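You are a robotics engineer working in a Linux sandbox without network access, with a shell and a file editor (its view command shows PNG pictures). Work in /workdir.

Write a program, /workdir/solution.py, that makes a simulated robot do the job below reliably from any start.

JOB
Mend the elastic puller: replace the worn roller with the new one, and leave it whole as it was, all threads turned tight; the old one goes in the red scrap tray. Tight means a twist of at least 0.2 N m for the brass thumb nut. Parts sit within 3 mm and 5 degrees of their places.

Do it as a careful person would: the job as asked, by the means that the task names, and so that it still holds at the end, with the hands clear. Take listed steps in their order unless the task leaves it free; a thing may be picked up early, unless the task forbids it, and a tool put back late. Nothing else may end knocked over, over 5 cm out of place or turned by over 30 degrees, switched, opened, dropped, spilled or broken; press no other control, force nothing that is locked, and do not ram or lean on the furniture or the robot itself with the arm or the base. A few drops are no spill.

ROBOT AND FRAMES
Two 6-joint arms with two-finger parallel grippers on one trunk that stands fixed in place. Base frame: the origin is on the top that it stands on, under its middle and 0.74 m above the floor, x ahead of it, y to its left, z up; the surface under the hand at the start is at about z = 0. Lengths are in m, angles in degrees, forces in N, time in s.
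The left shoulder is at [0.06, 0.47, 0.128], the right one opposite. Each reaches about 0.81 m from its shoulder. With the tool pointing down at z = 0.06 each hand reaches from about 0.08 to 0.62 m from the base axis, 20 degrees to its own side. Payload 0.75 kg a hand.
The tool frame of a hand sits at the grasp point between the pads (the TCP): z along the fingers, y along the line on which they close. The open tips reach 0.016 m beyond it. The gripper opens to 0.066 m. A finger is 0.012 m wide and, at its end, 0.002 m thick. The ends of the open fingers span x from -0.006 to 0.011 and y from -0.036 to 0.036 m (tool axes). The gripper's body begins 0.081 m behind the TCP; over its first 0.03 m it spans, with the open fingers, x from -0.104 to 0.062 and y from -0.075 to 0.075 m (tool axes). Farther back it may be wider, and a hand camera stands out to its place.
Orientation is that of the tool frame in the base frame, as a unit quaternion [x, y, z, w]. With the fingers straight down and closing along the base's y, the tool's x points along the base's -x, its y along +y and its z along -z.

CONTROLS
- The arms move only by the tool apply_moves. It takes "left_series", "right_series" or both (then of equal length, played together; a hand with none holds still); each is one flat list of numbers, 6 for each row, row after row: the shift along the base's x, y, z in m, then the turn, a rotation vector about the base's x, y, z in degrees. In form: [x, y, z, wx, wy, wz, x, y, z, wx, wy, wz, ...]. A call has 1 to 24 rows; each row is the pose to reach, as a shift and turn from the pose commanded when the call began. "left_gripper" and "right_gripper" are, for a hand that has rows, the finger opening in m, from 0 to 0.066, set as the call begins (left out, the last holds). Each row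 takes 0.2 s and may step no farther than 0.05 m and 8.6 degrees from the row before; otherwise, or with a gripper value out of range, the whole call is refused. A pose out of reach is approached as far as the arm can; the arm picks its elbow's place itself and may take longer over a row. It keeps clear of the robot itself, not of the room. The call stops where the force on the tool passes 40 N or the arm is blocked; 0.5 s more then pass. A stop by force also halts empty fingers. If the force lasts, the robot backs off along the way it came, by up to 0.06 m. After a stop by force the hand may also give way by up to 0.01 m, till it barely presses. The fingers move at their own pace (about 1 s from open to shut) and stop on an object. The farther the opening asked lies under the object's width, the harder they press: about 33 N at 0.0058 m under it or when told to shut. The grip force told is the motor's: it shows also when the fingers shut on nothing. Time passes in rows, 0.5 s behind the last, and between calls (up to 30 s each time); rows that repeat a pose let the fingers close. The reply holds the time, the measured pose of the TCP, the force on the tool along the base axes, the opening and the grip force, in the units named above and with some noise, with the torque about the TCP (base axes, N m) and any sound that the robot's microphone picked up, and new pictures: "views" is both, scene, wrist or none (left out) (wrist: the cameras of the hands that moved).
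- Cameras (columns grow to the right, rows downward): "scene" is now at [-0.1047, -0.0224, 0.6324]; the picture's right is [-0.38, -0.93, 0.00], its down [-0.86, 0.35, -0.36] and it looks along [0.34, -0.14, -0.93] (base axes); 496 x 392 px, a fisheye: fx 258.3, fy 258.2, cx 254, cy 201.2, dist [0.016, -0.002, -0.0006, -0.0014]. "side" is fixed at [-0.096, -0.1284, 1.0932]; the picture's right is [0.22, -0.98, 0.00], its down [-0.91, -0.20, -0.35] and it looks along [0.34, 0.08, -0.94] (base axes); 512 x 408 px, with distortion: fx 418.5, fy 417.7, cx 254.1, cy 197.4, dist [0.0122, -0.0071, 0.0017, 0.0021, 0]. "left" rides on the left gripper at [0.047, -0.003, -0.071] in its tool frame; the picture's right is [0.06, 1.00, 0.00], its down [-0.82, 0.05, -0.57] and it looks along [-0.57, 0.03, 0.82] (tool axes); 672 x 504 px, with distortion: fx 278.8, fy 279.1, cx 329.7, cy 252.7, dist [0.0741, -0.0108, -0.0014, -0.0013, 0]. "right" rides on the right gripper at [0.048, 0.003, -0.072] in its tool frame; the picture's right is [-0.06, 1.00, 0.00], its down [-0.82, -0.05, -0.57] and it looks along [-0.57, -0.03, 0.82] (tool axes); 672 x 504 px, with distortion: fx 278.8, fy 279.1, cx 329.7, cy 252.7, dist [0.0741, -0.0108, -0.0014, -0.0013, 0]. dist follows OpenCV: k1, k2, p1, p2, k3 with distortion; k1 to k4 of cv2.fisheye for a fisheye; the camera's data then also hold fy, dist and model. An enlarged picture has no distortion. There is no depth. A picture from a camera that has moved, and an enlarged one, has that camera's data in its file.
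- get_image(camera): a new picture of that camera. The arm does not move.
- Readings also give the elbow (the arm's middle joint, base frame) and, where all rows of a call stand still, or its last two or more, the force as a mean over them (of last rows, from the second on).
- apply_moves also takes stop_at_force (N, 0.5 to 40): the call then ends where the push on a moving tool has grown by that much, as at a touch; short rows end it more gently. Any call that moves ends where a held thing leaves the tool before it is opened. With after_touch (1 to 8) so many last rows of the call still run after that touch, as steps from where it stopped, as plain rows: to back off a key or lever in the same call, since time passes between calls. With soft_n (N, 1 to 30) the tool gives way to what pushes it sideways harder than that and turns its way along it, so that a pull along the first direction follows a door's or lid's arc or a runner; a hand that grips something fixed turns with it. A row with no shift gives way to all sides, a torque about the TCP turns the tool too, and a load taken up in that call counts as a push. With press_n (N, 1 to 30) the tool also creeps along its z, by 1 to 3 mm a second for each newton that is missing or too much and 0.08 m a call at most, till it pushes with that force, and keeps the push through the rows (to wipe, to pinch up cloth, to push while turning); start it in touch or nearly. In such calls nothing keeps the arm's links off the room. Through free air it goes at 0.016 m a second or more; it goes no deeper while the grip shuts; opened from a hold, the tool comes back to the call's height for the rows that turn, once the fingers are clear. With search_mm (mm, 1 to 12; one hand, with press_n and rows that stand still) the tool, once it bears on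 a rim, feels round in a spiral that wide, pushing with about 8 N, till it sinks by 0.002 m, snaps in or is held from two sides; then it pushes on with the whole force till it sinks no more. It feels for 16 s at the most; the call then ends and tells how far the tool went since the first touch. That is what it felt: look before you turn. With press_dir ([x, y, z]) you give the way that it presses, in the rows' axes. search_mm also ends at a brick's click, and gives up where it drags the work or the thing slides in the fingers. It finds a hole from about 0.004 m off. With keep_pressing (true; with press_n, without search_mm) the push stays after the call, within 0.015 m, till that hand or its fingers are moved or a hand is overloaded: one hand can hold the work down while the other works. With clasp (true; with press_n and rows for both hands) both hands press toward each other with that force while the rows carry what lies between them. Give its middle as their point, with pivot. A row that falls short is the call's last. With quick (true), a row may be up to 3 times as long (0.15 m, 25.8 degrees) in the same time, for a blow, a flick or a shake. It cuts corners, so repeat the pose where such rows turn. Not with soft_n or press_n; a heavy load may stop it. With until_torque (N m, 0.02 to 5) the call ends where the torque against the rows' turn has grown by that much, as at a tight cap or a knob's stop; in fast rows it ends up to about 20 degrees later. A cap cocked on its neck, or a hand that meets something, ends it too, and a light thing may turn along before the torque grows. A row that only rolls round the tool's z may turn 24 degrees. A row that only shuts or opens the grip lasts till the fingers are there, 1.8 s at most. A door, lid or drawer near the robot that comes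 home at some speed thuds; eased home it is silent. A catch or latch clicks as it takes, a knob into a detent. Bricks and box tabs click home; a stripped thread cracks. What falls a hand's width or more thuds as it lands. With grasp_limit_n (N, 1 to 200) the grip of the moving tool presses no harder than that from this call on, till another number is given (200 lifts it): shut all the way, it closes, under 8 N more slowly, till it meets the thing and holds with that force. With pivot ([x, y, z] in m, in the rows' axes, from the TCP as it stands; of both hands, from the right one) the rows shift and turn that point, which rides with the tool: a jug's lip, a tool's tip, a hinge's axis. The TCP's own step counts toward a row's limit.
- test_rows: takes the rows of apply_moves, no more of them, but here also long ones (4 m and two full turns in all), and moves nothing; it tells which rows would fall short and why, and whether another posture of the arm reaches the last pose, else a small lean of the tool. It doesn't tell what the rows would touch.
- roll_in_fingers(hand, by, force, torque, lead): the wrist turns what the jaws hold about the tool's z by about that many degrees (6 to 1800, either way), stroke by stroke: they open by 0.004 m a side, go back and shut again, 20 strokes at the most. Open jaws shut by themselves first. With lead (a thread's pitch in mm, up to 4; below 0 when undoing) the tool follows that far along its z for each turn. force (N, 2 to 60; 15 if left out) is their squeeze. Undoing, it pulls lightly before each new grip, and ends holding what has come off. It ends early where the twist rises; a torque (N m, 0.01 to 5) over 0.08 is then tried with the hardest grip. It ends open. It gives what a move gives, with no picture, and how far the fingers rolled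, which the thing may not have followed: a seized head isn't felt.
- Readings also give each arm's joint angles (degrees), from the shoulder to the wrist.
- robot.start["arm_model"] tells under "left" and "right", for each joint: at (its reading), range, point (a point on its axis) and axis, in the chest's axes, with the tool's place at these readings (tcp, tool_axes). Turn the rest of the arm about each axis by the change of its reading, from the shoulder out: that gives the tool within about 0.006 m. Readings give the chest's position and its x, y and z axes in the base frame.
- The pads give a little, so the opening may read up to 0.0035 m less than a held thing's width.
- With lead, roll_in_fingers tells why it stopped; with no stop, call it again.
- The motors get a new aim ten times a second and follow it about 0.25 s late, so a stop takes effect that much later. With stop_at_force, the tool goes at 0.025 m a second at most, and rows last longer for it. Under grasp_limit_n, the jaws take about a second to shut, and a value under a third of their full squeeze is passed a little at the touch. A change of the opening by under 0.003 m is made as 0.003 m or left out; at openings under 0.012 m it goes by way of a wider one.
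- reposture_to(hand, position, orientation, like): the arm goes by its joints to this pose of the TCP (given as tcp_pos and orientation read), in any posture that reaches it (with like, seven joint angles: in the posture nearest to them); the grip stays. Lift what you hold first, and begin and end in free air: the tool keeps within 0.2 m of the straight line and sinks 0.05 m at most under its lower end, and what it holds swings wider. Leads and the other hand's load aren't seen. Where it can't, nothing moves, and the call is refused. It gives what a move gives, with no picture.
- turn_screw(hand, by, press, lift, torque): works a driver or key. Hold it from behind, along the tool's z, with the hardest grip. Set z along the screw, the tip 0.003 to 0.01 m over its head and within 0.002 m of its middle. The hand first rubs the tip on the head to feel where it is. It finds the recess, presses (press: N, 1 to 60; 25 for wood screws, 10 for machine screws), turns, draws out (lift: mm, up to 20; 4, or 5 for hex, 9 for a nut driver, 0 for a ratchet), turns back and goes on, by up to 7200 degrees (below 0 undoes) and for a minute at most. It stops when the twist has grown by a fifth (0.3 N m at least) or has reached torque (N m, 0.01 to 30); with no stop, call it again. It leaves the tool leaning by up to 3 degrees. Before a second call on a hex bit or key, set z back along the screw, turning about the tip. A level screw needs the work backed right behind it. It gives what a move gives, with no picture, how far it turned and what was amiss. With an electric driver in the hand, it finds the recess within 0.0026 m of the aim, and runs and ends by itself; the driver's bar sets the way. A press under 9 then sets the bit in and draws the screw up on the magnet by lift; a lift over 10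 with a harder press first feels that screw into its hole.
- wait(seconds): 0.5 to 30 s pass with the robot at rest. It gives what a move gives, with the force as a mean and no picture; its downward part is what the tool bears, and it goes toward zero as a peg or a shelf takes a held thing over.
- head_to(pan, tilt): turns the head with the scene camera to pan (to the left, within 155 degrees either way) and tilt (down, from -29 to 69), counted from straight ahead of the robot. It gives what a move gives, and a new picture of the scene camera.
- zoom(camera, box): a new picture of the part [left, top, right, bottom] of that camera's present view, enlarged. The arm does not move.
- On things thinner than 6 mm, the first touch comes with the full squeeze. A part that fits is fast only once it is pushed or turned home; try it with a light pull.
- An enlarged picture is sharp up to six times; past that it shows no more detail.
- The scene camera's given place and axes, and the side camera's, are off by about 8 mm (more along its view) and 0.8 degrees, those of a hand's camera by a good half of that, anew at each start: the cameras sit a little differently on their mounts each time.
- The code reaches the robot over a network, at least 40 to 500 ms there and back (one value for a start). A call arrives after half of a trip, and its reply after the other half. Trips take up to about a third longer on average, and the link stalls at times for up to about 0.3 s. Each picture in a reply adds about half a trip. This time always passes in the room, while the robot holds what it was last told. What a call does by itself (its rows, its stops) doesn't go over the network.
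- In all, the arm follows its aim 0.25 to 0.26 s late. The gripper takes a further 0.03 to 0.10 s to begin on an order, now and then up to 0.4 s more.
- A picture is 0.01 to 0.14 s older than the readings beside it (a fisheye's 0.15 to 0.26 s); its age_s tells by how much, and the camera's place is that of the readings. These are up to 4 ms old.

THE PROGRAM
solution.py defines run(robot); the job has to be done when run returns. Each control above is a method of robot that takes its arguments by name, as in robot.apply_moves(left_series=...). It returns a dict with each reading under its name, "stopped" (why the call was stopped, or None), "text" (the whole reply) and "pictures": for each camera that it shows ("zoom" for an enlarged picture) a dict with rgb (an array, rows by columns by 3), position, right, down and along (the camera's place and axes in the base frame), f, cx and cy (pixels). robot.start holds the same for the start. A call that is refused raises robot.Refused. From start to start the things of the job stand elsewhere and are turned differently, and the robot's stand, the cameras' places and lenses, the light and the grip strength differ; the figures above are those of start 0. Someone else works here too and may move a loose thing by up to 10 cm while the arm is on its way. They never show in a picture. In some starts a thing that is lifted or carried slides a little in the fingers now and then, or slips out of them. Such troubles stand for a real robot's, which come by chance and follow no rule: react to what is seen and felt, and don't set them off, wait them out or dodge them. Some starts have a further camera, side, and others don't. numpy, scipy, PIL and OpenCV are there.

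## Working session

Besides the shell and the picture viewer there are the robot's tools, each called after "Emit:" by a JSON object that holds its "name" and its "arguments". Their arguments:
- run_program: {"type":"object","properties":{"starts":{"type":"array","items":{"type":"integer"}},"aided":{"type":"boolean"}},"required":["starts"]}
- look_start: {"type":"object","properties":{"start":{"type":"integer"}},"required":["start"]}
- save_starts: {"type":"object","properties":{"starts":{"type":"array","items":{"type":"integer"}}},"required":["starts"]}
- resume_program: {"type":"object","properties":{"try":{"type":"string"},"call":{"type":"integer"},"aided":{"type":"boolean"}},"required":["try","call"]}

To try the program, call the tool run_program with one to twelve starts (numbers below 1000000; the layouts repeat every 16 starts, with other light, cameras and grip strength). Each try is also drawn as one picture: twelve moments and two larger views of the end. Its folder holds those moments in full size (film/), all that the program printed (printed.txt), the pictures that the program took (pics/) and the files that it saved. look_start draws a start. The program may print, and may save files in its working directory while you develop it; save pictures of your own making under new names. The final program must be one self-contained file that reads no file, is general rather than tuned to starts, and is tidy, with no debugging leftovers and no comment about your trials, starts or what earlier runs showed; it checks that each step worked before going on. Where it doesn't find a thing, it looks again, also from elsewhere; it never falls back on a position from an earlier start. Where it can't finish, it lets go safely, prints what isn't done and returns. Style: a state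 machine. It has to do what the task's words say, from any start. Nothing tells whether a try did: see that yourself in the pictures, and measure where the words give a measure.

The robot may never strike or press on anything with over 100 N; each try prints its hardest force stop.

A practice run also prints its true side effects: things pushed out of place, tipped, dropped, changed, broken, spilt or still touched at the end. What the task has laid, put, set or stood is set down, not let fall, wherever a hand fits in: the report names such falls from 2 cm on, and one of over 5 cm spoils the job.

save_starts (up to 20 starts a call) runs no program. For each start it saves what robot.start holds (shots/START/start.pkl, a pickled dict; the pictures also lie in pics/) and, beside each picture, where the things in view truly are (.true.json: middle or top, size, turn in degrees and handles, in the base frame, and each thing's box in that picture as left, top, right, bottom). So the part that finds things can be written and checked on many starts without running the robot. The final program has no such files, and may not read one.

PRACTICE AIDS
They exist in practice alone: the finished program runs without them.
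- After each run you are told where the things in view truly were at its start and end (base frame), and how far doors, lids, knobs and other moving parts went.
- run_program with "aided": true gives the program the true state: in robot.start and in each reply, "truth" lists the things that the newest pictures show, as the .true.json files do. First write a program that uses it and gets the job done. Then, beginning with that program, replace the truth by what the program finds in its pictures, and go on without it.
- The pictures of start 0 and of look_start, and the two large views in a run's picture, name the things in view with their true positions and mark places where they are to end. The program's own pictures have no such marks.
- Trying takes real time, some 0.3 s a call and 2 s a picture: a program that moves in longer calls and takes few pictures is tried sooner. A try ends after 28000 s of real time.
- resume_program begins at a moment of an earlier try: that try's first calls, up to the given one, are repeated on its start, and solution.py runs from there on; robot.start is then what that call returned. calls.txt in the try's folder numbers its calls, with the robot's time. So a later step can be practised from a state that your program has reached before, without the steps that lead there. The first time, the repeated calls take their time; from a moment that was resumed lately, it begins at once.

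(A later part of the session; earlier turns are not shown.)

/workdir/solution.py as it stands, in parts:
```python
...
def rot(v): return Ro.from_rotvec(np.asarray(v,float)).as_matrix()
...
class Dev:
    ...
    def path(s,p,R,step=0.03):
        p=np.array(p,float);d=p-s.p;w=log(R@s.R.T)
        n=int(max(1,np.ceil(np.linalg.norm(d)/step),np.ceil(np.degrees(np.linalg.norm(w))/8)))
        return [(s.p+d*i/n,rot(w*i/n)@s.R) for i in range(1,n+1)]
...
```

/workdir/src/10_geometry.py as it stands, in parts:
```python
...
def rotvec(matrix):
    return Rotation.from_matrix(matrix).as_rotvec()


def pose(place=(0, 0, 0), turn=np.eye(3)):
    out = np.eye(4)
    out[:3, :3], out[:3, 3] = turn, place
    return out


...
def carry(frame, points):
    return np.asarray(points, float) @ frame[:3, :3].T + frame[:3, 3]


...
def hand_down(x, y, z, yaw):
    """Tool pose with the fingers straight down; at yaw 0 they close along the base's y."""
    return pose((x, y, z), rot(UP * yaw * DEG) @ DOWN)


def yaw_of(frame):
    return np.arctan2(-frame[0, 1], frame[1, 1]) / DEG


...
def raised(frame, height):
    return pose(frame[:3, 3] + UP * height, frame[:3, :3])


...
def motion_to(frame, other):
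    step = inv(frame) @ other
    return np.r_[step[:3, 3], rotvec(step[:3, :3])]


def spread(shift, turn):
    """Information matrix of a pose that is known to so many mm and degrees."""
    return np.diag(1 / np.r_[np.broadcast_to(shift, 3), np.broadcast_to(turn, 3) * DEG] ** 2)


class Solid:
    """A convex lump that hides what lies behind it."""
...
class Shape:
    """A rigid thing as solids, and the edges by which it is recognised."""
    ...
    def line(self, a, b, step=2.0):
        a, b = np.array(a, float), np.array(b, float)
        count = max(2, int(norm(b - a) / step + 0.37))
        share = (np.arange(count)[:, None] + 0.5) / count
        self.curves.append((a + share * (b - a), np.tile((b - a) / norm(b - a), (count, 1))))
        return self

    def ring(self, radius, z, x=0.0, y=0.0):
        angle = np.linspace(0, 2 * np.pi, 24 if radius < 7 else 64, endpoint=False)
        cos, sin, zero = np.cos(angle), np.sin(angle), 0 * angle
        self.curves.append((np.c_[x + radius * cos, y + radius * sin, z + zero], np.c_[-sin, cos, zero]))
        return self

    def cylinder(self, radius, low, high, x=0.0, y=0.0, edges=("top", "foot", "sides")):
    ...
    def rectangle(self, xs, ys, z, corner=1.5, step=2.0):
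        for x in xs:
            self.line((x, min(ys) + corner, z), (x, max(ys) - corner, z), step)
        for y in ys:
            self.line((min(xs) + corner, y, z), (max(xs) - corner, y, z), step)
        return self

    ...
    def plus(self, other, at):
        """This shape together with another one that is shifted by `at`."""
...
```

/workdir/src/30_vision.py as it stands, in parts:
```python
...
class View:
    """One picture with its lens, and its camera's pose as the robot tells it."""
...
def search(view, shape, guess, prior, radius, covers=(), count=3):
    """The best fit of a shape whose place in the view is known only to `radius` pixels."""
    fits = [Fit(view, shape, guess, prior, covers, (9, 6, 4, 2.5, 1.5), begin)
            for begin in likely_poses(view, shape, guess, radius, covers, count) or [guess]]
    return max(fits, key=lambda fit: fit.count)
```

View /tmp/m.png

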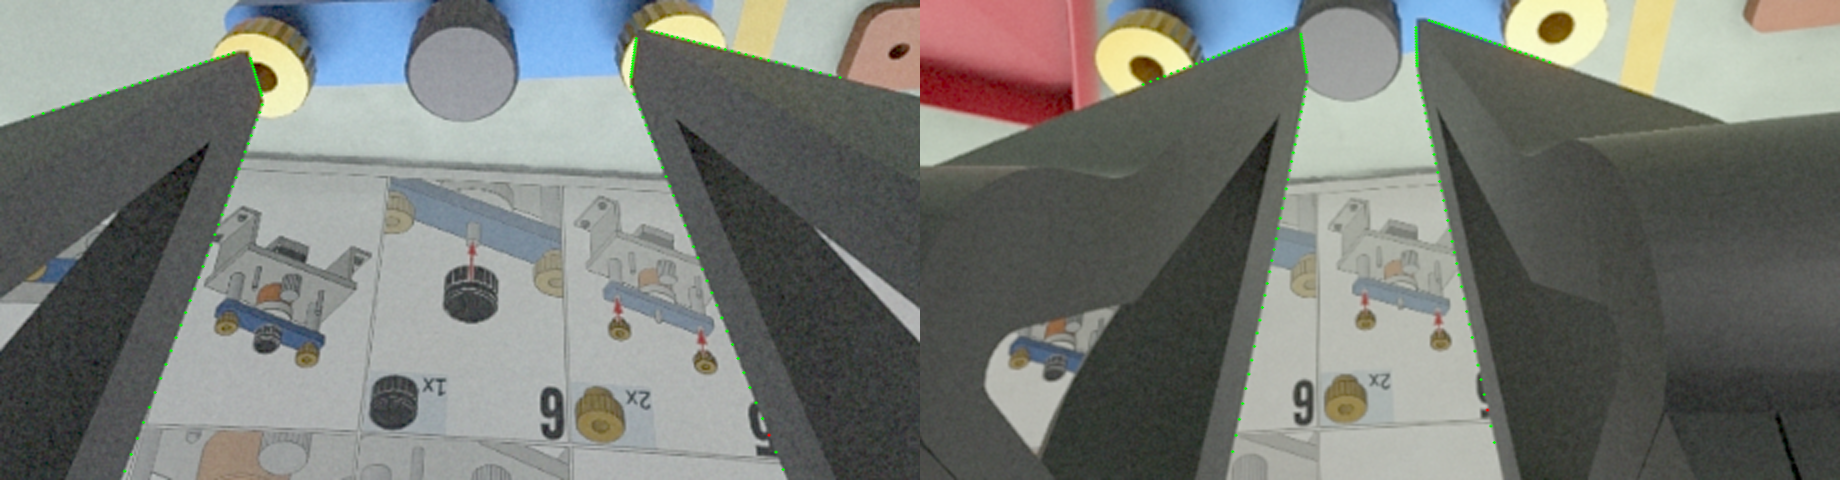

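```bash
cd /workdir
cat > src/20_models.py <<'E'
# ---------------------------------------------------------------- the things, as they are made
# The world's frame is the puller's own: origin on the bench under the shaft, y along the bridge,
# the idler on the -x side. A loose part has its origin in the middle of its underside.

STUD_Y, STUD_TOP, SHAFT_TOP = 54.0, 128.0, 130.0
PLATE_TOP = 62.6
TIP = 16.0
WIDE_OPEN = 66.0


def frame_shape():
    shape, xs, ys, feet = Shape(), (-51.9, 34.0), (-75.8, 75.8), (-46.0, 28.0)
    shape.box(xs, ys, (54.4, PLATE_TOP)).rectangle(xs, ys, PLATE_TOP, 3, 2.5).rectangle(xs, ys, 54.4, 3, 3)
    shape.cylinder(10.9, PLATE_TOP, 89.9, -33.0, edges=["top"])
    shape.cylinder(4.0, PLATE_TOP, SHAFT_TOP, edges=[])
    for side in (-1, 1):
        shape.cylinder(2.65, PLATE_TOP, 94.0, -28.3, side * 44.0, edges=["top", "sides"])
        shape.cylinder(8.0, PLATE_TOP, 106.0, 0, side * STUD_Y, edges=["top", "sides"])
        shape.cylinder(4.0, 106.0, STUD_TOP, 0, side * STUD_Y, edges=[])
        shape.box(feet, (side * 68, side * 75.8), (0, 54.4)).box(feet, (side * 68, side * 94.1), (0, 4))
        shape.line((feet[0] + 2, side * 94.1, 4), (feet[1] - 2, side * 94.1, 4), 4)
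        for x in feet:
            shape.line((x, side * 80, 4), (x, side * 93, 4), 4)
        for x in (-36.6, 16.0):
            shape.ring(2.15, 9.7, x, side * 84.3)
    return shape


def wheel_shape():
    return Shape().cylinder(14.86, 0, 16.5).cylinder(13.5, 16.5, 18, edges=["top"])


def nut_shape():
    shape = Shape().cylinder(7.5, 0, 8.2, edges=["foot", "sides"]).cylinder(12.67, 8.2, 17.7, edges=["foot", "sides"])
    return shape.cylinder(12.5, 17.7, 18, edges=["top"]).ring(4.46, 18)


def bridge_shape():
    shape, xs, ys = Shape(), (-13, 13), (-68, 68)
    return shape.box(xs, ys, (0, 9.85)).rectangle(xs, ys, 9.85, 7).rectangle(xs, ys, 0, 7)


def flange_shape():
    return Shape().cylinder(23.0, 0, 12)


def roller_shape():
    return Shape().cylinder(20.0, 0, 26)


def finger_shape(width):
    shape = Shape()
    for side in (-1, 1):
        def at(x, y, z):
            return x, side * (width / 2 + y), z
        shape.line(at(7.6, -0.07, TIP), at(-0.2, -0.07, TIP), 0.5)
        shape.line(at(-1.18, -0.07, TIP), at(-21.61, 5.58, -40), 1.7)
        shape.line(at(8.59, 1.91, TIP), at(14.71, 14.72, -14), 1.2)
    return shape


def finger_bulk(width):
    shape = Shape()
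    for side in (-1, 1):
        tip = [(-1.2, 0, TIP), (8.6, 0, TIP), (-1.2, 2, TIP), (8.6, 2, TIP)]
        root = [(-29, 7, -60), (21, 7, -60), (-29, 34, -60), (24, 34, -60)]
        shape.solids.append(Solid([(x, side * (width / 2 + y), z) for x, y, z in tip + root]))
    return shape


E
cat > src/40_arm.py <<'E'
# ---------------------------------------------------------------- the arm

class Setback(Exception):
    """A step did not work as planned."""


class Chain:
    """The right arm's joints, as the robot describes them."""

    JOINTS = [0, 1, 3, 4, 5, 6]

    def __init__(self, start):
        model, chest = start["arm_model"]["right"], np.array(start["chest position"])
        self.home = np.array(model["at"])[self.JOINTS] * DEG
        self.limits = np.array(model["range"])[self.JOINTS] * DEG
        self.points = (np.array(model["point"])[self.JOINTS] + chest) * 1000
        axes = np.array(model["axis"])[self.JOINTS]
        self.axes = axes / norm(axes, axis=1)[:, None]
        self.tool = pose((model["tcp"] + chest) * 1000, Rotation.from_matrix(np.transpose(model["tool_axes"])).as_matrix())

    def forward(self, joints):
        """The tool's pose and the Jacobian."""
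        link, axes, points = np.eye(4), [], []
        for axis, point, angle in zip(self.axes, self.points, joints - self.home):
            axes.append(link[:3, :3] @ axis)
            points.append(carry(link, point))
            turn = rot(axis * angle)
            link = link @ pose(point - turn @ point, turn)
        tool = link @ self.tool
        return tool, np.vstack([np.cross(axes, tool[:3, 3] - points).T, np.transpose(axes)])

    def inverse(self, goal, joints):
        for _ in range(40):
            tool, jacobian = self.forward(joints)
            step = np.linalg.lstsq(jacobian, np.r_[(goal - tool)[:3, 3], rotvec(goal[:3, :3] @ tool[:3, :3].T)], None)[0]
            joints = joints + step / max(1.0, np.abs(step).max() / 0.4)
            if np.abs(step).max() < 1e-4:
                return joints
        raise Setback("a pose is out of the arm's reach")


class Calibration:
    """Kalman filter for what the readings leave out: joint offsets, sag, the camera's seat and the base's place."""

    UNITS = np.r_[[DEG] * 8, [1] * 3, [DEG] * 3, [1] * 3, [DEG] * 3]
    DOUBT = np.r_[1, 0.7, 0.7, 3.5, 3.5, 4, 0.15, 0.15, [4] * 3, [0.5] * 3, 15, 15, 2, 0.1, 0.1, 3]
    DRIFT = np.r_[[0.003] * 3, [0.008] * 3, [0] * 8, [0.03] * 3, [0] * 3]

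    def __init__(self, chain, seat):
        self.chain, self.told_seat, self.told_base = chain, seat, np.eye(4)
        self.errors, self.doubt = np.zeros(20), np.diag((self.DOUBT * self.UNITS) ** 2)

    def seat(self, errors=None):
        errors = self.errors if errors is None else errors
        return pose(self.told_seat[:3, 3] + errors[8:11], rot(errors[11:14]) @ self.told_seat[:3, :3])

    def base(self, errors=None):
        errors = self.errors if errors is None else errors
        return pose(errors[14:17], rot(errors[17:20])) @ self.told_base

    def offsets(self, joints, errors):
        levers = -self.chain.forward(joints)[1][2, 1:3]
        return errors[:6] + np.r_[0, errors[6:8] * (levers / [430, 330] - 1), 0, 0, 0]

    def tool(self, joints, errors=None):
        """Where the tool truly is in the world at these joint readings."""
        errors = self.errors if errors is None else errors
        return self.base(errors) @ self.chain.forward(joints + self.offsets(joints, errors))[0]

    def joints(self, tool, near):
        """The joint readings at which the tool truly has this pose."""
        true = self.chain.inverse(inv(self.base()) @ tool, near + self.errors[:6])
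        return true - self.offsets(true - self.errors[:6], self.errors)

    def slopes(self, predict):
        now = predict(self.errors)
        return now, np.array([motion_to(now, predict(self.errors + 1e-3 * unit * e)) / (1e-3 * unit)
                              for unit, e in zip(self.UNITS, np.eye(20))]).T

    def expect(self, predict, noise):
        """A pose that the filter predicts, and its information matrix."""
        now, slopes = self.slopes(predict)
        return now, np.linalg.inv(4 * (slopes @ self.doubt @ slopes.T + noise))

    def learn(self, predict, fit, noise):
        before = self.errors
        self.doubt = self.doubt + np.diag((self.DRIFT * self.UNITS) ** 2)
        noise = noise + np.linalg.inv(fit.info + spread(100, 30))
        for _ in range(3):
            now, slopes = self.slopes(predict)
            gain = self.doubt @ slopes.T @ np.linalg.inv(slopes @ self.doubt @ slopes.T + noise)
            self.errors = before + gain @ (motion_to(now, fit.seen) + slopes @ (self.errors - before))
        self.doubt = self.doubt - gain @ slopes @ self.doubt
        self.doubt = (self.doubt + self.doubt.T) / 2


class Hand:
    """Moves the right hand to true poses in spite of the joints' friction.

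    A joint that turns trails its aim by its `band` and rests `bias` off it; both are learnt from free moves.
    """

    BAND = np.array([0.28, 0.65, 0.38, 0.16, 0.16, 0.3]) * DEG
    SHAKE = [1.5, -1.4, 1.3, -1.2, 1.1, -1.0, 0.9, -0.8]

    def __init__(self, robot):
        self.robot, self.chain = robot, Chain(robot.start)
        seat = inv(self.told_tool(robot.start)) @ View(robot.start["pictures"]["right"]).told
        self.calibration = Calibration(self.chain, seat)
        self.bias, self.band = np.zeros(6), self.BAND.copy()
        self.doubt = np.tile(np.diag([0.6, 0.08]) ** 2 * DEG ** 2, (6, 1, 1))
        self.note(robot.start)
        self.aim = self.joints

    @staticmethod
    def told_tool(reply):
        return pose(np.array(reply["right_tcp_pos"]) * 1000, Rotation.from_quat(reply["right_orientation"]).as_matrix())

    @property
    def tool(self):
        return self.calibration.tool(self.joints)

    @property
    def width(self):
        return self.reply["right_width"] * 1000

    def note(self, reply):
        self.reply = reply
        self.joints = self.chain.inverse(self.told_tool(reply), np.array(reply["right_joint angles"])[Chain.JOINTS] * DEG)
        return reply

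    def lose_aim(self):
        """After the robot has steered by itself, all that is known of its aim is that it is near the tool."""
        self.aim = self.joints - self.bias
        self.doubt[:, 0, 0] += (2 * self.BAND) ** 2

    def send(self, aims, width=None, **options):
        """Plays a list of joint aims as rows; tells whether they ran to their end."""
        if width is not None:
            options["right_gripper"] = float(np.clip(width, 0, WIDE_OPEN)) / 1000
        for first in range(0, len(aims), 24):
            origin, series = self.chain.forward(self.aim)[0], []
            for aim in aims[first:first + 24]:
                row = self.chain.forward(aim)[0]
                series += [*(row - origin)[:3, 3] / 1000, *rotvec(row[:3, :3] @ origin[:3, :3].T) / DEG]
            self.note(self.robot.apply_moves(right_series=[round(float(v), 6) for v in series], **options))
            self.aim = aim
            if self.reply["stopped"]:
                self.lose_aim()
                return False
        return True

    def route(self, corners, step):
        """Joint readings along straight lines through these poses."""
        route, here = [self.joints], self.tool
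        for corner in corners:
            shift, turn = (corner - here)[:3, 3], rotvec(corner[:3, :3] @ here[:3, :3].T)
            count = int(max(1, np.ceil(norm(shift) / step), np.ceil(norm(turn) / (6.5 * DEG))))
            for share in np.arange(1, count + 1) / count:
                tool = pose(here[:3, 3] + share * shift, rot(share * turn) @ here[:3, :3])
                route.append(self.calibration.joints(tool, route[-1]))
            here = corner
        return np.array(route)

    def drive(self, route, free=True, least=0.03 * DEG, **options):
        """Follows a route of joint readings with each turning joint aimed ahead by its band, and ends unstrained."""
        begin, way, aims = self.joints, np.zeros(6), []
        for before, joints in zip(route, route[1:]):
            way = np.where(np.abs(joints - before) > least, np.sign(joints - before), way)
            aims.append(joints - self.bias + way * self.band)
        if not self.send(aims + [aims[-1]] * 2 + [route[-1] - self.bias], **options):
            return False
        self.doubt[:, 0, 0] += (0.02 * np.abs(route[-1] - begin).max()) ** 2 + (0.01 * DEG) ** 2
        for j in np.flatnonzero(way) if free else []:
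            miss, slope = self.joints[j] - route[-1][j], np.array([1, -way[j]])
            gain = self.doubt[j] @ slope / (slope @ self.doubt[j] @ slope + (0.12 * DEG) ** 2)
            self.bias[j] += gain[0] * miss
            self.band[j] = np.clip(self.band[j] + gain[1] * miss, 0.4 * self.BAND[j], 2 * self.BAND[j])
            self.doubt[j] -= np.outer(gain, slope @ self.doubt[j])
        return True

    def glide(self, *corners, step=25.0, free=True, **options):
        if not self.drive(self.route(corners, step), free, **options):
            raise Setback("a move was stopped: " + str(self.reply["stopped"]))

    def shake(self, aim=None, size=1.0, **options):
        """A dying tremor about the aim, which frees the joints from their friction."""
        aim = self.aim if aim is None else aim
        return self.send([aim + size * a * self.band * [1, 1, -1, 1, -1, 1] for a in self.SHAKE] + [aim], **options)

    def settle(self):
        """In free air: finds out anew where the joints rest."""
        self.shake()
        self.bias = self.joints - self.aim
        self.doubt[:, 0, :] = self.doubt[:, :, 0] = 0
        self.doubt[:, 0, 0] = (0.15 * DEG) ** 2

    def go(self, goal, across=1.0, upward=1.5, turn=0.7, tries=12, **options):
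        """Goes to a pose in free air and corrects until it is met within these mm and degrees."""
        self.glide(goal, **options)
        for _ in range(tries):
            tool = self.tool
            miss = np.r_[(goal - tool)[:3, 3], rotvec(goal[:3, :3] @ tool[:3, :3].T)]
            if norm(miss[:2]) < across and abs(miss[2]) < upward and norm(miss[3:]) < turn * DEG:
                return True
            scale = 1 / np.array([across, across, upward, *[turn * DEG] * 3])
            steps = self.fewest_turns(self.chain.forward(self.joints)[1] * scale[:, None], miss * scale)
            self.drive(np.array([self.joints, self.joints + steps]), least=1e-6)
        return False

    @staticmethod
    def fewest_turns(jacobian, miss):
        """Joint steps that mend a miss; as each joint that turns adds scatter, as few as will do."""
        best, cost = np.zeros(6), np.inf
        for pick in range(1, 64):
            used = [j for j in range(6) if pick >> j & 1]
            steps = np.linalg.lstsq(jacobian[:, used], miss, None)[0]
            total = norm(jacobian[:, used] @ steps - miss) ** 2 + 0.3 * norm(jacobian[:, used] * 0.08 * DEG) ** 2
            if total < cost:
                best, cost = np.zeros(6), total
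                best[used] = steps
        return best

    def grip(self, width, limit=200.0):
        self.send([self.aim] * 3, width, grasp_limit_n=limit)

    def look(self):
        """A new picture of the hand's camera. Its told place is a second reading of the joints."""
        view = View(self.robot.get_image(camera="right")["pictures"]["right"])
        again = self.chain.inverse(view.told @ inv(self.calibration.told_seat), self.joints)
        self.joints = 0.3 * self.joints + 0.7 * again
        return view


E
cat > dev/t1.py <<'E'
import pickle,os
np.set_printoptions(linewidth=200,precision=2,suppress=True)
HOMES={'wheel':(wheel_shape(),(0,0,119)),'nutL':(nut_shape(),(0,54,116)),'nutR':(nut_shape(),(0,-54,116)),'bridge':(bridge_shape(),(0,0,106)),'flange':(flange_shape(),(0,0,92)),'worn':(roller_shape(),(0,0,66))}
def noise_at(point,shift=0.15,turn=0.04):
    A=np.eye(6);A[:3,3:]=np.cross(np.eye(3),point)
    return A@np.linalg.inv(spread(shift,turn))@A.T
class T:
    def __init__(s,robot):
        s.robot=robot;s.h=Hand(robot);s.on=list(HOMES);s.n=0
    def shape(s):
        S=frame_shape()
        for k in s.on: S=S.plus(*HOMES[k])
        return S
    def save(s,v,tag,**kw):
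        s.n+=1;c=s.h.calibration
        cv2.imwrite(f'v{s.n:03d}.png',v.rgb[:,:,::-1])
        pickle.dump(dict(tag=tag,lens=dict(f=v.focal[0],fy=v.focal[1],cx=v.centre[0],cy=v.centre[1],dist=v.dist),tool=s.h.tool,seat=c.seat(),width=s.h.width,on=list(s.on),**kw),open(f'v{s.n:03d}.pkl','wb'))
    def see(s,tag='',radius=0,fingers=False,held=None,learn=True):
        h=s.h;c=h.calibration;v=h.look();q=h.joints
        if fingers:
            pr=lambda e: inv(c.seat(e));N=np.linalg.inv(spread(.15,.15));g,I=c.expect(pr,N)
            f=search(v,finger_shape(h.width),g,I,25);print('fingers',round(f.share,2))
            if f.share>.6: c.learn(pr,f,N)
        pr=lambda e: inv(c.tool(q,e)@c.seat(e));N=noise_at(h.tool[:3,3]);g,I=c.expect(pr,N)
        cov=[(finger_bulk(h.width),inv(c.seat()),1.5)]
        if held: cov.append((held[0],inv(c.seat())@held[1],2))
        f=search(v,s.shape(),g,I,radius,cov) if radius else Fit(v,s.shape(),g,I,cov)
        d=(inv(f.seen)@inv(c.seat())-h.tool)[:3,3]
        if f.share>.55 and learn: c.learn(pr,f,N)
        print('see',s.n+1,tag,'share %.2f n %d'%(f.share,f.count),'innov',d,'tool',h.tool[:3,3]);s.save(v,tag,seen=f.seen,held=held and held[1])
    def go(s,goal,*a,**k):
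        t=s.h.reply['clock'];ok=s.h.go(goal,*a,**k);print('go',goal[:3,3],ok,(s.h.tool-goal)[:3,3],'dt %.1f'%(s.h.reply['clock']-t))
    def say(s,tag):
        r=s.h.reply;extra=[l for l in r['text'].split('\n') if not l.startswith(('left','right','chest','head','clock'))]
        print(tag,'tool',s.h.tool[:3,3],'w %.1f'%s.h.width,'gf',r['right_finger_force'],'F',r['right_ft_force'],r['right_torque'],r['stopped'],'t',r['clock'],str(extra)[:600])
    def truth(s,name):
        r=s.robot.get_image(camera='right')
        print('truth',[(t['name'],np.round(np.array(t['centre'])*1000-s.c,1),t['yaw'],t['tilt']) for t in r['truth'] if name in t['name'] and 'centre' in t])
    def start(s):
        s.c=np.array([t for t in s.robot.start['truth'] if t['name']=='bearing bridge'][0]['centre'])*[1000,1000,0]
        h=s.h;h.calibration.told_base=pose(-s.c+[5,-5,0])
        h.glide(hand_down(-20,0,290,0));h.glide(hand_down(-20,0,240,0));s.see('c0',60,True)
        for g in [(0,0,200,60),(0,-60,190,90),(0,40,190,0),(0,0,180,-50),(0,0,170,0)]:
            h.glide(hand_down(*g));s.see('c',20,True)
        print(h.calibration.errors/Calibration.UNITS,h.bias/DEG,h.band/DEG)
E
cat > dev/t1a.py <<'E'
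def run(robot):
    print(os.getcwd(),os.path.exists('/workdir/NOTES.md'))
    t=T(robot);h=t.h;t.start()
    for g in [(0,54,160),(0,-54,160),(3,-54,155),(0,0,165),(0,0,160)]:
        t.go(hand_down(*g,0),.3,1,.7,20);t.see('fine')
    h.grip(42);t.go(hand_down(0,0,137,0),.6,.6,step=8);t.see('pre')
    h.grip(0);t.say('grip');t.see('gripped',learn=False)
    for i in range(9):
        h.drive(h.route([hand_down(0,0,137+3*(i+1),0)],5),False);t.say('pull')
    t.truth('wheel');t.on.remove('wheel')
    t.go(hand_down(0,0,175,0));t.see('lifted',held=(wheel_shape(),inv(hand_down(0,0,137,0))@pose((0,0,119))))
    print(h.bias/DEG,h.band/DEG)
E
cat src/10* src/20* src/30* src/40* dev/t1.py dev/t1a.py > solution.py
```

```text
(no output)
```

Emit:
{"name": "run_program", "arguments": {"starts": [3], "aided": true}}

```text
start 3: the program ran to its end; ended at 116 s after 85 calls; force stops 0; side effects: ep wheel is still touched; picture: runs/007_start3/film.png
truly, at the start (base frame, m): new roller middle [0.25, -0.121, 0.013], turned -29.0 degrees; side flange middle [0.345, -0.11, 0.098], turned -90.0 degrees; bearing bridge middle [0.345, -0.11, 0.111], turned -90.0 degrees; brass thumb nut middle [0.345, -0.056, 0.125], turned -90.0 degrees; brass thumb nut middle [0.345, -0.164, 0.125], turned -90.0 degrees; hand wheel middle [0.345, -0.11, 0.128], turned -90.0 degrees; red scrap tray top [0.378, -0.305, 0.004], turned 67.0 degrees; cartridge heater middle [0.358, 0.425, 0.03], turned -90.0 degrees; cartridge heater middle [0.322, 0.425, 0.03], turned -90.0 degrees; cartridge heater middle [0.286, 0.425, 0.03], turned -90.0 degrees; scrap tray middle [0.378, -0.305, 0.015], turned 67.0 degrees; cup die leaflet middle [0.604, 0.285, 0.133], turned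 -90.0 degrees; elastic puller leaflet middle [0.605, -0.264, 0.133], turned -90.0 degrees; ceramic spacer middle [0.335, 0.16, 0.014], turned -90.0 degrees; ceramic spacer middle [0.28, 0.16, 0.014], turned -90.0 degrees; insulating plate middle [0.41, 0.125, 0.011], turned -90.0 degrees
truly, at the end (base frame, m): new roller middle [0.25, -0.121, 0.013], turned -29.0 degrees; side flange middle [0.345, -0.11, 0.098], turned -90.0 degrees; bearing bridge middle [0.345, -0.11, 0.111], turned -90.0 degrees; brass thumb nut middle [0.345, -0.056, 0.125], turned -90.0 degrees; brass thumb nut middle [0.345, -0.164, 0.125], turned -90.0 degrees; hand wheel middle [0.344, -0.11, 0.164], turned -90.0 degrees; worn roller middle [0.345, -0.11, 0.079], turned -90.0 degrees; red scrap tray top [0.378, -0.305, 0.004], turned 67.0 degrees; cartridge heater middle [0.358, 0.425, 0.03], turned -90.0 degrees; scrap tray middle [0.378, -0.305, 0.015], turned 67.0 degrees; steel thumb nut middle [0.335, 0.1, 0.012], turned -90.0 degrees; cartridge heater middle [0.322, 0.425, 0.03], turned -90.0 degrees; steel thumb nut middle [0.28, 0.1, 0.012], turned -90.0 degrees; cartridge heater middle [0.286, 0.425, 0.03], turned -90.0 degrees; insulating plate middle [0.41, 0.125, 0.011], turned -90.0 degrees; elastic puller leaflet middle [0.605, -0.264, 0.133], turned -90.0 degrees
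6 c share 0.84 n 715 innov [-0.04  0.14 -0.11] tool [ -0.44   0.57 170.57]
[  0.68   0.22  -0.23  -3.23  -2.97   4.38  -0.04  -0.01  -1.71   3.65  -2.44   0.01  -0.02   0.13 -18.24   7.93   0.56  -0.     0.03   0.37] [ 0.4   0.44  0.31 -0.73 -0.04  0.36] [0.26 0.6  0.32 0.14 0.11 0.3 ]
go [  0.  54. 160.] True [-0.11 -0.25 -0.45] dt 21.8
see 7 fine share 0.82 n 729 innov [-0.05 -0.1   0.13] tool [ -0.15  54.01 159.7 ]
go [  0. -54. 160.] True [ 0.24  0.12 -0.25] dt 10.6
see 8 fine share 0.82 n 700 innov [-0.09 -0.08 -0.34] tool [  0.39 -53.95 159.75]
go [  3. -54. 155.] True [ 0.2  -0.13 -0.36] dt 15.5
see 9 fine share 0.81 n 669 innov [-0.08 -0.04 -0.08] tool [  3.14 -53.96 154.6 ]
go [  0.   0. 165.] True [ 0.26 -0.04 -0.66] dt 15.5
see 10 fine share 0.84 n 697 innov [-0.19 -0.15 -0.16] tool [  0.24   0.18 164.25]
go [  0.   0. 160.] True [0.11 0.03 0.06] dt 4.4
see 11 fine share 0.84 n 683 innov [-0.09 -0.03  0.09] tool [  0.06   0.28 160.12]
go [  0.   0. 137.] True [-0.18 -0.51  0.28] dt 6.1
see 12 pre share 0.79 n 633 innov [ 0.02  0.19 -0.05] tool [ -0.2   -0.42 137.18]
grip tool [  0.65  -0.04 137.19] w 29.0 gf 33.0 F [1.5, 2.9, 1.1] [-0.05, 0.07, -0.03] None t 100.9 []
see 13 gripped share 0.81 n 646 innov [-0.03 -0.05  0.02] tool [  0.37   0.11 137.13]
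pull tool [  0.65  -0.04 137.29] w 29.0 gf 33.2 F [-4.1, -3.9, -6.9] [0.1, -0.07, 0.0] None t 102.5 []
pull tool [  0.65  -0.03 137.26] w 29.0 gf 32.8 F [-2.3, -2.7, -10.8] [0.28, -0.11, 0.0] None t 104.0 []
pull tool [  0.65  -0.03 137.36] w 29.0 gf 32.9 F [-3.6, -4.3, -14.3] [0.35, -0.19, 0.01] None t 105.6 []
pull tool [  0.65  -0.04 137.33] w 29.0 gf 33.2 F [-3.1, -3.4, -18.4] [0.38, -0.25, 0.02] None t 107.3 []
pull tool [  0.39   0.35 151.87] w 29.0 gf 33.0 F [0.9, -0.9, -1.6] [0.08, 0.04, -0.02] None t 109.1 ['heard: pop']
pull tool [  0.59   0.67 154.6 ] w 29.0 gf 32.9 F [3.0, 2.8, 0.9] [-0.06, 0.12, 0.01] None t 110.5 []
pull tool [  0.61   0.07 157.4 ] w 29.0 gf 33.4 F [-3.1, -2.7, -2.3] [0.08, -0.04, -0.01] None t 111.8 []
pull tool [  0.93  -0.02 162.96] w 29.0 gf 33.4 F [-0.2, -1.7, -1.3] [0.1, -0.01, 0.04] None t 113.2 []
pull tool [  0.09   1.66 163.31] w 29.0 gf 32.5 F [4.5, 5.3, 1.8] [-0.06, 0.08, 0.02] None t 114.5 []
truth [('hand wheel', array([  0.,   2., 154.]), -90.0, 0)]
go [  0.   0. 175.] True [-0.15 -0.44 -1.3 ] dt 1.5
see 14 lifted share 0.87 n 612 innov [-0.02 -0.   -0.02] tool [ -0.22  -0.16 173.5 ]
[ 0.33  0.38  0.45 -0.79  0.23  0.3 ] [0.27 0.67 0.47 0.12 0.21 0.23]
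```

```bash
cd /workdir; head -3 runs/007_start3/printed.txt
cat >> dev/t1.py <<'E'
    def pull(s,x,y,z,yaw,dz,step=4):
        for k in np.arange(step,dz+.1,step): s.h.drive(s.h.route([hand_down(x,y,z+k,yaw)],5),False)
    def park(s,x,y,z,yaw,w,name):
        h=s.h;p=h.tool[:3,3]
        h.glide(hand_down(x,y,p[2],yaw));s.go(hand_down(x,y,z+15,yaw));s.see('over',learn=False)
        h.drive(h.route([hand_down(x,y,z-3,yaw)],4),False);s.say('down');s.truth(name)
        h.grip(w);s.say('open');s.go(hand_down(x,y,z+35,yaw),3,3);s.see('parked',learn=False);s.truth(name);h.glide(hand_down(x,y,170,yaw))
E
cat > dev/t1a.py <<'E'
def run(robot):
    t=T(robot);h=t.h;t.start()
    h.grip(42);t.go(hand_down(0,0,137,0),.6,.6,step=8)
    h.grip(0);t.pull(0,0,137,0,28);t.on.remove('wheel');t.go(hand_down(0,0,175,0));t.park(-90,-120,18,0,42,'wheel')
    for name,y,px in (('nutR',-54,-140),('nutL',54,-190)):
        h.glide(hand_down(0,y,165,0));t.see('nut');h.grip(38);t.go(hand_down(0,y,139,0),.4,.6,step=8);t.see('pre')
        for i in range(4):
            h.note(robot.roll_in_fingers(hand='right',by=-1080 if i else -360,force=30,lead=-1.25));h.lose_aim();t.say('roll');t.truth('brass');t.see('rolled',learn=False)
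            if h.width<27:break
        t.on.remove(name);p=h.tool[:3,3];h.glide(hand_down(0,y,p[2]+20,yaw_of(h.tool)),free=False);h.settle();t.go(hand_down(0,y,175,0));t.see('nutheld',learn=False);t.truth('brass')
        t.park(px,-120,23,0,40,'brass')
    pickle.dump((h.calibration.errors,h.calibration.doubt,h.bias,h.band,h.aim,h.doubt),open('state.pkl','wb'))
E
cat src/10* src/20* src/30* src/40* dev/t1.py dev/t1a.py > solution.py
```

```text
/workdir/runs/007_start3 True
fingers 1.0
see 1 c0 share 0.79 n 818 innov [-6.79 13.74  0.79] tool [-26.79  12.51 240.87]
```

Emit:
{"name": "run_program", "arguments": {"starts": [3], "aided": true}}

```text
start 3: the program crashed; ended at 170 s after 56 calls; force stops 0; side effects: ep nut1 is still touched; picture: runs/008_start3/film.png
truly, at the start (base frame, m): new roller middle [0.25, -0.121, 0.013], turned -29.0 degrees; side flange middle [0.345, -0.11, 0.098], turned -90.0 degrees; bearing bridge middle [0.345, -0.11, 0.111], turned -90.0 degrees; brass thumb nut middle [0.345, -0.056, 0.125], turned -90.0 degrees; brass thumb nut middle [0.345, -0.164, 0.125], turned -90.0 degrees; hand wheel middle [0.345, -0.11, 0.128], turned -90.0 degrees; red scrap tray top [0.378, -0.305, 0.004], turned 67.0 degrees; cartridge heater middle [0.358, 0.425, 0.03], turned -90.0 degrees; cartridge heater middle [0.322, 0.425, 0.03], turned -90.0 degrees; cartridge heater middle [0.286, 0.425, 0.03], turned -90.0 degrees; scrap tray middle [0.378, -0.305, 0.015], turned 67.0 degrees; cup die leaflet middle [0.604, 0.285, 0.133], turned -90.0 degrees; elastic puller leaflet middle [0.605, -0.264, 0.133], turned -90.0 degrees; ceramic spacer middle [0.335, 0.16, 0.014], turned -90.0 degrees; ceramic spacer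 middle [0.28, 0.16, 0.014], turned -90.0 degrees; insulating plate middle [0.41, 0.125, 0.011], turned -90.0 degrees
truly, at the end (base frame, m): new roller middle [0.25, -0.121, 0.013], turned -29.0 degrees; side flange middle [0.345, -0.11, 0.098], turned -90.0 degrees; bearing bridge middle [0.345, -0.11, 0.111], turned -90.0 degrees; brass thumb nut middle [0.345, -0.056, 0.125], turned -90.0 degrees; brass thumb nut middle [0.345, -0.164, 0.126], turned 79.0 degrees; hand wheel middle [0.257, -0.228, 0.009], turned -90.0 degrees; red scrap tray top [0.378, -0.305, 0.004], turned 67.0 degrees; scrap tray middle [0.378, -0.305, 0.015], turned 67.0 degrees; cartridge heater middle [0.358, 0.425, 0.03], turned -90.0 degrees; cartridge heater middle [0.322, 0.425, 0.03], turned -90.0 degrees; cartridge heater middle [0.286, 0.425, 0.03], turned -90.0 degrees; elastic puller leaflet middle [0.605, -0.264, 0.133], turned -90.0 degrees; steel thumb nut middle [0.335, 0.1, 0.012], turned -90.0 degrees; steel thumb nut middle [0.28, 0.1, 0.012], turned -90.0 degrees; cup die leaflet middle [0.604, 0.285, 0.133], turned -90.0 degrees; insulating plate middle [0.41, 0.125, 0.011], turned -90.0 degrees
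innov [-0.15 -0.18 -0.2 ] tool [  0.48 -53.8  139.52]
roll tool [ -9.97 -61.1  129.85] w 65.7 gf 0.0 F [-4.6, -5.0, -1.6] [0.01, -0.12, -0.01] None t 135.1 ['fingers rolled: -160.0', 'strokes: 5']
truth [('brass thumb nut', array([  0.,  54., 125.]), -90.0, 0), ('brass thumb nut', array([  0., -54., 126.]), 78.0, 0)]
see 11 rolled share 0.82 n 336 innov [-0.09  0.44 -0.12] tool [-10.2  -61.61 130.06]
roll tool [-19.66 -71.42 126.77] w 0.0 gf 26.5 F [0.6, 0.9, 1.1] [-0.11, 0.03, -0.08] the grip shut on nothing t 164.9 ['fingers rolled: -1.0', 'strokes: 1', 'stopped: the grip shut on nothing']
truth [('brass thumb nut', array([  0.,  54., 125.]), -90.0, 0), ('brass thumb nut', array([  0., -54., 126.]), 79.0, 0)]
see 12 rolled share 0.68 n 216 innov [0.13 0.41 0.17] tool [-19.87 -71.77 126.75]
Traceback (most recent call last):
  File "solution.py", line 699, in run
    t.on.remove(name);p=h.tool[:3,3];h.glide(hand_down(0,y,p[2]+20,yaw_of(h.tool)),free=False);h.settle();t.go(hand_down(0,y,175,0));t.see('nutheld',learn=False);t.truth('brass')
                                                                                                          ~~~~^^^^^^^^^^^^^^^^^^^^^^
  File "solution.py", line 669, in go
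    t=s.h.reply['clock'];ok=s.h.go(goal,*a,**k);print('go',goal[:3,3],ok,(s.h.tool-goal)[:3,3],'dt %.1f'%(s.h.reply['clock']-t))
                            ~~~~~~^^^^^^^^^^^^^
  File "solution.py", line 611, in go
    self.drive(np.array([self.joints, self.joints + steps]), least=1e-6)
    ~~~~~~~~~~^^^^^^^^^^^^^^^^^^^^^^^^^^^^^^^^^^^^^^^^^^^^^^^^^^^^^^^^^^
  File "solution.py", line 574, in drive
    if not self.send(aims + [aims[-1]] * 2 + [route[-1] - self.bias], **options):
           ~~~~~~~~~^^^^^^^^^^^^^^^^^^^^^^^^^^^^^^^^^^^^^^^^^^^^^^^^^^^^^^^^^^^^
  File "solution.py", line 549, in send
    self.note(self.robot.apply_moves(right_series=[round(float(v), 6) for v in series], **options))
              ~~~~~~~~~~~~~~~~~~~~~~^^^^^^^^^^^^^^^^^^^^^^^^^^^^^^^^^^^^^^^^^^^^^^^^^^^^^^^^^^^^^^
Refused: row 1 steps farther than a row can; nothing moved
```

```bash
cd /workdir; grep -v -e '^go' -e '^fingers' -e '^see' runs/008_start3/printed.txt | cut -c1-700
```

```text
[  0.54   0.11  -0.08  -3.22  -3.01   4.5   -0.03  -0.01  -1.71   3.71  -2.42   0.04  -0.03   0.14 -18.85   8.9    0.44  -0.     0.03   0.63] [ 0.36  0.55  0.23 -0.95 -0.3   0.63] [0.26 0.59 0.32 0.14 0.14 0.3 ]
down tool [ -87.69 -118.13   18.46] w 29.0 gf 32.7 F [1.9, -0.6, 8.0] [-0.28, 0.17, 0.05] None t 55.4 []
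truth [('hand wheel', array([ -88., -118.,    9.]), -90.0, 0)]
open tool [ -86.8  -116.24   18.39] w 42.0 gf 0.1 F [1.0, 0.2, 3.1] [-0.07, 0.02, 0.0] None t 56.9 []
truth [('hand wheel', array([ -88., -118.,    9.]), -90.0, 0)]
roll tool [ -9.97 -61.1  129.85] w 65.7 gf 0.0 F [-4.6, -5.0, -1.6] [0.01, -0.12, -0.01] None t 135.1 ['fingers rolled: -160.0', 'strokes: 5']
truth [('brass thumb nut', array([  0.,  54., 125.]), -90.0, 0), ('brass thumb nut', array([  0., -54., 126.]), 78.0, 0)]
roll tool [-19.66 -71.42 126.77] w 0.0 gf 26.5 F [0.6, 0.9, 1.1] [-0.11, 0.03, -0.08] the grip shut on nothing t 164.9 ['fingers rolled: -1.0', 'strokes: 1', 'stopped: the grip shut on nothing']
truth [('brass thumb nut', array([  0.,  54., 125.]), -90.0, 0), ('brass thumb nut', array([  0., -54., 126.]), 79.0, 0)]
Traceback (most recent call last):
  File "solution.py", line 699, in run
    t.on.remove(name);p=h.tool[:3,3];h.glide(hand_down(0,y,p[2]+20,yaw_of(h.tool)),free=False);h.settle();t.go(hand_down(0,y,175,0));t.see('nutheld',learn=False);t.truth('brass')
                                                                                                          ~~~~^^^^^^^^^^^^^^^^^^^^^^
  File "solution.py", line 669, in go
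    t=s.h.reply['clock'];ok=s.h.go(goal,*a,**k);print('go',goal[:3,3],ok,(s.h.tool-goal)[:3,3],'dt %.1f'%(s.h.reply['clock']-t))
                            ~~~~~~^^^^^^^^^^^^^
  File "solution.py", line 611, in go
    self.drive(np.array([self.joints, self.joints + steps]), least=1e-6)
    ~~~~~~~~~~^^^^^^^^^^^^^^^^^^^^^^^^^^^^^^^^^^^^^^^^^^^^^^^^^^^^^^^^^^
  File "solution.py", line 574, in drive
    if not self.send(aims + [aims[-1]] * 2 + [route[-1] - self.bias], **options):
           ~~~~~~~~~^^^^^^^^^^^^^^^^^^^^^^^^^^^^^^^^^^^^^^^^^^^^^^^^^^^^^^^^^^^^
  File "solution.py", line 549, in send
    self.note(self.robot.apply_moves(right_series=[round(float(v), 6) for v in series], **options))
              ~~~~~~~~~~~~~~~~~~~~~~^^^^^^^^^^^^^^^^^^^^^^^^^^^^^^^^^^^^^^^^^^^^^^^^^^^^^^^^^^^^^^
Refused: row 1 steps farther than a row can; nothing moved
```

```bash
cd /workdir
python3 - <<'E'
s=open('/workdir/src/40_arm.py').read()
a=s.index('    def send(');b=s.index('    def route(')
s=s[:a]+'''    def send(self, aims, width=None, **options):
        """Plays a list of joint aims as rows; tells whether they ran to their end."""
        if width is not None:
            options["right_gripper"] = float(np.clip(width, 0, WIDE_OPEN)) / 1000
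        rows = []
        for before, aim in zip([self.aim, *aims], aims):
            step = motion_to(self.chain.forward(before)[0], self.chain.forward(aim)[0])
            most = 20 if np.abs(aim - before)[:5].max() < 1e-9 else 8
            count = int(max(1, np.ceil(norm(step[:3]) / 45), np.ceil(norm(step[3:]) / (most * DEG))))
            rows += [before + (aim - before) * (i + 1) / count for i in range(count)]
        while rows:
            origin, series = self.chain.forward(self.aim)[0], []
            for aim in rows[:24]:
                if np.abs(aim - self.aim).sum() > 170 * DEG and series:
                    break
                row = self.chain.forward(aim)[0]
                series += [*(row - origin)[:3, 3] / 1000, *rotvec(row[:3, :3] @ origin[:3, :3].T) / DEG]
            self.note(self.robot.apply_moves(right_series=[round(float(v), 6) for v in series], **options))
            self.aim, rows = rows[len(series) // 6 - 1], rows[len(series) // 6:]
            if self.reply["stopped"]:
                self.lose_aim()
                return False
        return True

    def take_aim(self):
        """In free air: sets the robot's own aim to a pose that is known exactly."""
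        tool = self.chain.forward(self.aim)[0]
        like = [float(a) for a in np.insert(self.aim, 2, 0) / DEG]
        self.note(self.robot.reposture_to(hand="right", position=(tool[:3, 3] / 1000).tolist(), like=like,
                                          orientation=Rotation.from_matrix(tool[:3, :3]).as_quat().tolist()))

    def roll(self, angle, **options):
        """Turns the last joint alone, to this reading."""
        return self.send([np.r_[self.aim[:5], angle * DEG]], **options)

'''+s[b:]
s=s.replace('''            scale = 1 / np.array([across''','''            if norm(miss[:3]) > 5 or norm(miss[3:]) > 2 * DEG:
                self.glide(goal, step=8)
                continue
            scale = 1 / np.array([across''')
open('/workdir/src/40_arm.py','w').write(s)
E
cat > dev/t1a.py <<'E'
def run(robot):
    t=T(robot);h=t.h;h.take_aim();t.say('reposture');h.settle();print('bias',h.bias/DEG);t.start()
    h.grip(42);t.go(hand_down(0,0,137,0),.6,.6,step=8)
    h.grip(0);t.pull(0,0,137,0,28);t.on.remove('wheel');t.go(hand_down(0,0,175,0));t.park(-90,-120,18,0,42,'wheel')
    def tl(tag): print(tag,'j6 %.1f lag %.2f'%(h.joints[5]/DEG,(h.aim-h.joints)[5]/DEG),h.tool[:3,3],h.tool[:2,2]/DEG,'w %.1f'%h.width,h.reply['right_ft_force'],h.reply['right_torque'][2],[l for l in h.reply['text'].split('\n') if l.startswith(('heard','stop'))],h.reply['clock'])
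    for name,y,px in (('nutR',-54,-140),('nutL',54,-190)):
        h.glide(hand_down(0,y,165,0));t.see('nut');h.grip(36);z=139
        for i in range(14):
            h.roll(150);tl('back');yaw=yaw_of(h.tool);t.go(hand_down(0,y,z,yaw),.5,.8,step=8);h.grip(0);tl('grip')
            if i==0 and y<0:
                for a in range(149,135,-2): h.roll(a);tl('  r')
            h.roll(-150);tl('turned');t.truth('brass');z=h.tool[2,3];aim=h.aim
            up=h.calibration.joints(raised(h.tool,7),h.joints)-h.joints
            h.send([aim+up]*2);tl('pull')
            if h.tool[2,3]>z+1.5: break
            h.send([aim],36)
        t.on.remove(name);p=h.tool[:3,3];h.glide(hand_down(0,y,p[2]+20,yaw_of(h.tool)),free=False);h.roll(55);t.go(hand_down(0,y,175,0));t.see('nutheld',learn=False);t.truth('brass')
        t.park(px,-120,23,0,40,'brass')
    pickle.dump((h.calibration.errors,h.calibration.doubt,h.bias,h.band,h.aim,h.doubt),open('state.pkl','wb'))
E
sed -i 's/^def run(robot):/def main(robot):/' dev/t1a.py; cat > dev/quiet.py <<'E'
def run(robot):
    import sys,traceback
    out=sys.stdout;sys.stdout=open('log.txt','w',buffering=1)
    try: main(robot)
    except Exception: traceback.print_exc(file=sys.stdout);print('CRASH',traceback.format_exc()[-300:],file=out)
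    finally: sys.stdout=out
E
cat src/10* src/20* src/30* src/40* dev/t1.py dev/t1a.py dev/quiet.py > solution.py
```

```text
(no output)
```

Emit:
{"name": "run_program", "arguments": {"starts": [3], "aided": true}}

```text
start 3: the program ran to its end; ended at 86 s after 62 calls; force stops 0; side effects: ep nut1 is still touched; picture: runs/009_start3/film.png
truly, at the start (base frame, m): new roller middle [0.25, -0.121, 0.013], turned -29.0 degrees; side flange middle [0.345, -0.11, 0.098], turned -90.0 degrees; bearing bridge middle [0.345, -0.11, 0.111], turned -90.0 degrees; brass thumb nut middle [0.345, -0.056, 0.125], turned -90.0 degrees; brass thumb nut middle [0.345, -0.164, 0.125], turned -90.0 degrees; hand wheel middle [0.345, -0.11, 0.128], turned -90.0 degrees; red scrap tray top [0.378, -0.305, 0.004], turned 67.0 degrees; cartridge heater middle [0.358, 0.425, 0.03], turned -90.0 degrees; cartridge heater middle [0.322, 0.425, 0.03], turned -90.0 degrees; cartridge heater middle [0.286, 0.425, 0.03], turned -90.0 degrees; scrap tray middle [0.378, -0.305, 0.015], turned 67.0 degrees; cup die leaflet middle [0.604, 0.285, 0.133], turned -90.0 degrees; elastic puller leaflet middle [0.605, -0.264, 0.133], turned -90.0 degrees; ceramic spacer middle [0.335, 0.16, 0.014], turned -90.0 degrees; ceramic spacer middle [0.28, 0.16, 0.014], turned -90.0 degrees; insulating plate middle [0.41, 0.125, 0.011], turned -90.0 degrees
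truly, at the end (base frame, m): new roller middle [0.25, -0.121, 0.013], turned -29.0 degrees; side flange middle [0.345, -0.11, 0.098], turned -90.0 degrees; bearing bridge middle [0.345, -0.11, 0.111], turned -90.0 degrees; brass thumb nut middle [0.345, -0.056, 0.125], turned -90.0 degrees; brass thumb nut middle [0.345, -0.164, 0.125], turned -78.0 degrees; hand wheel middle [0.256, -0.23, 0.009], turned -90.0 degrees; red scrap tray top [0.378, -0.305, 0.004], turned 67.0 degrees; scrap tray middle [0.378, -0.305, 0.015], turned 67.0 degrees; cartridge heater middle [0.358, 0.425, 0.03], turned -90.0 degrees; cartridge heater middle [0.322, 0.425, 0.03], turned -90.0 degrees; elastic puller leaflet middle [0.605, -0.264, 0.133], turned -90.0 degrees; cartridge heater middle [0.286, 0.425, 0.03], turned -90.0 degrees; steel thumb nut middle [0.335, 0.1, 0.012], turned -90.0 degrees; steel thumb nut middle [0.28, 0.1, 0.012], turned -90.0 degrees; insulating plate middle [0.41, 0.125, 0.011], turned -90.0 degrees; cup die leaflet middle [0.604, 0.285, 0.133], turned -90.0 degrees
CRASH ^^^^^^^^^^^^^^^^^^^^^^^^^^^^^^^^^^^^^^^^^^^^^^^
           ~~~~~~~~~~~~^^
Refused: row 1 steps farther than a row can; nothing moved
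```

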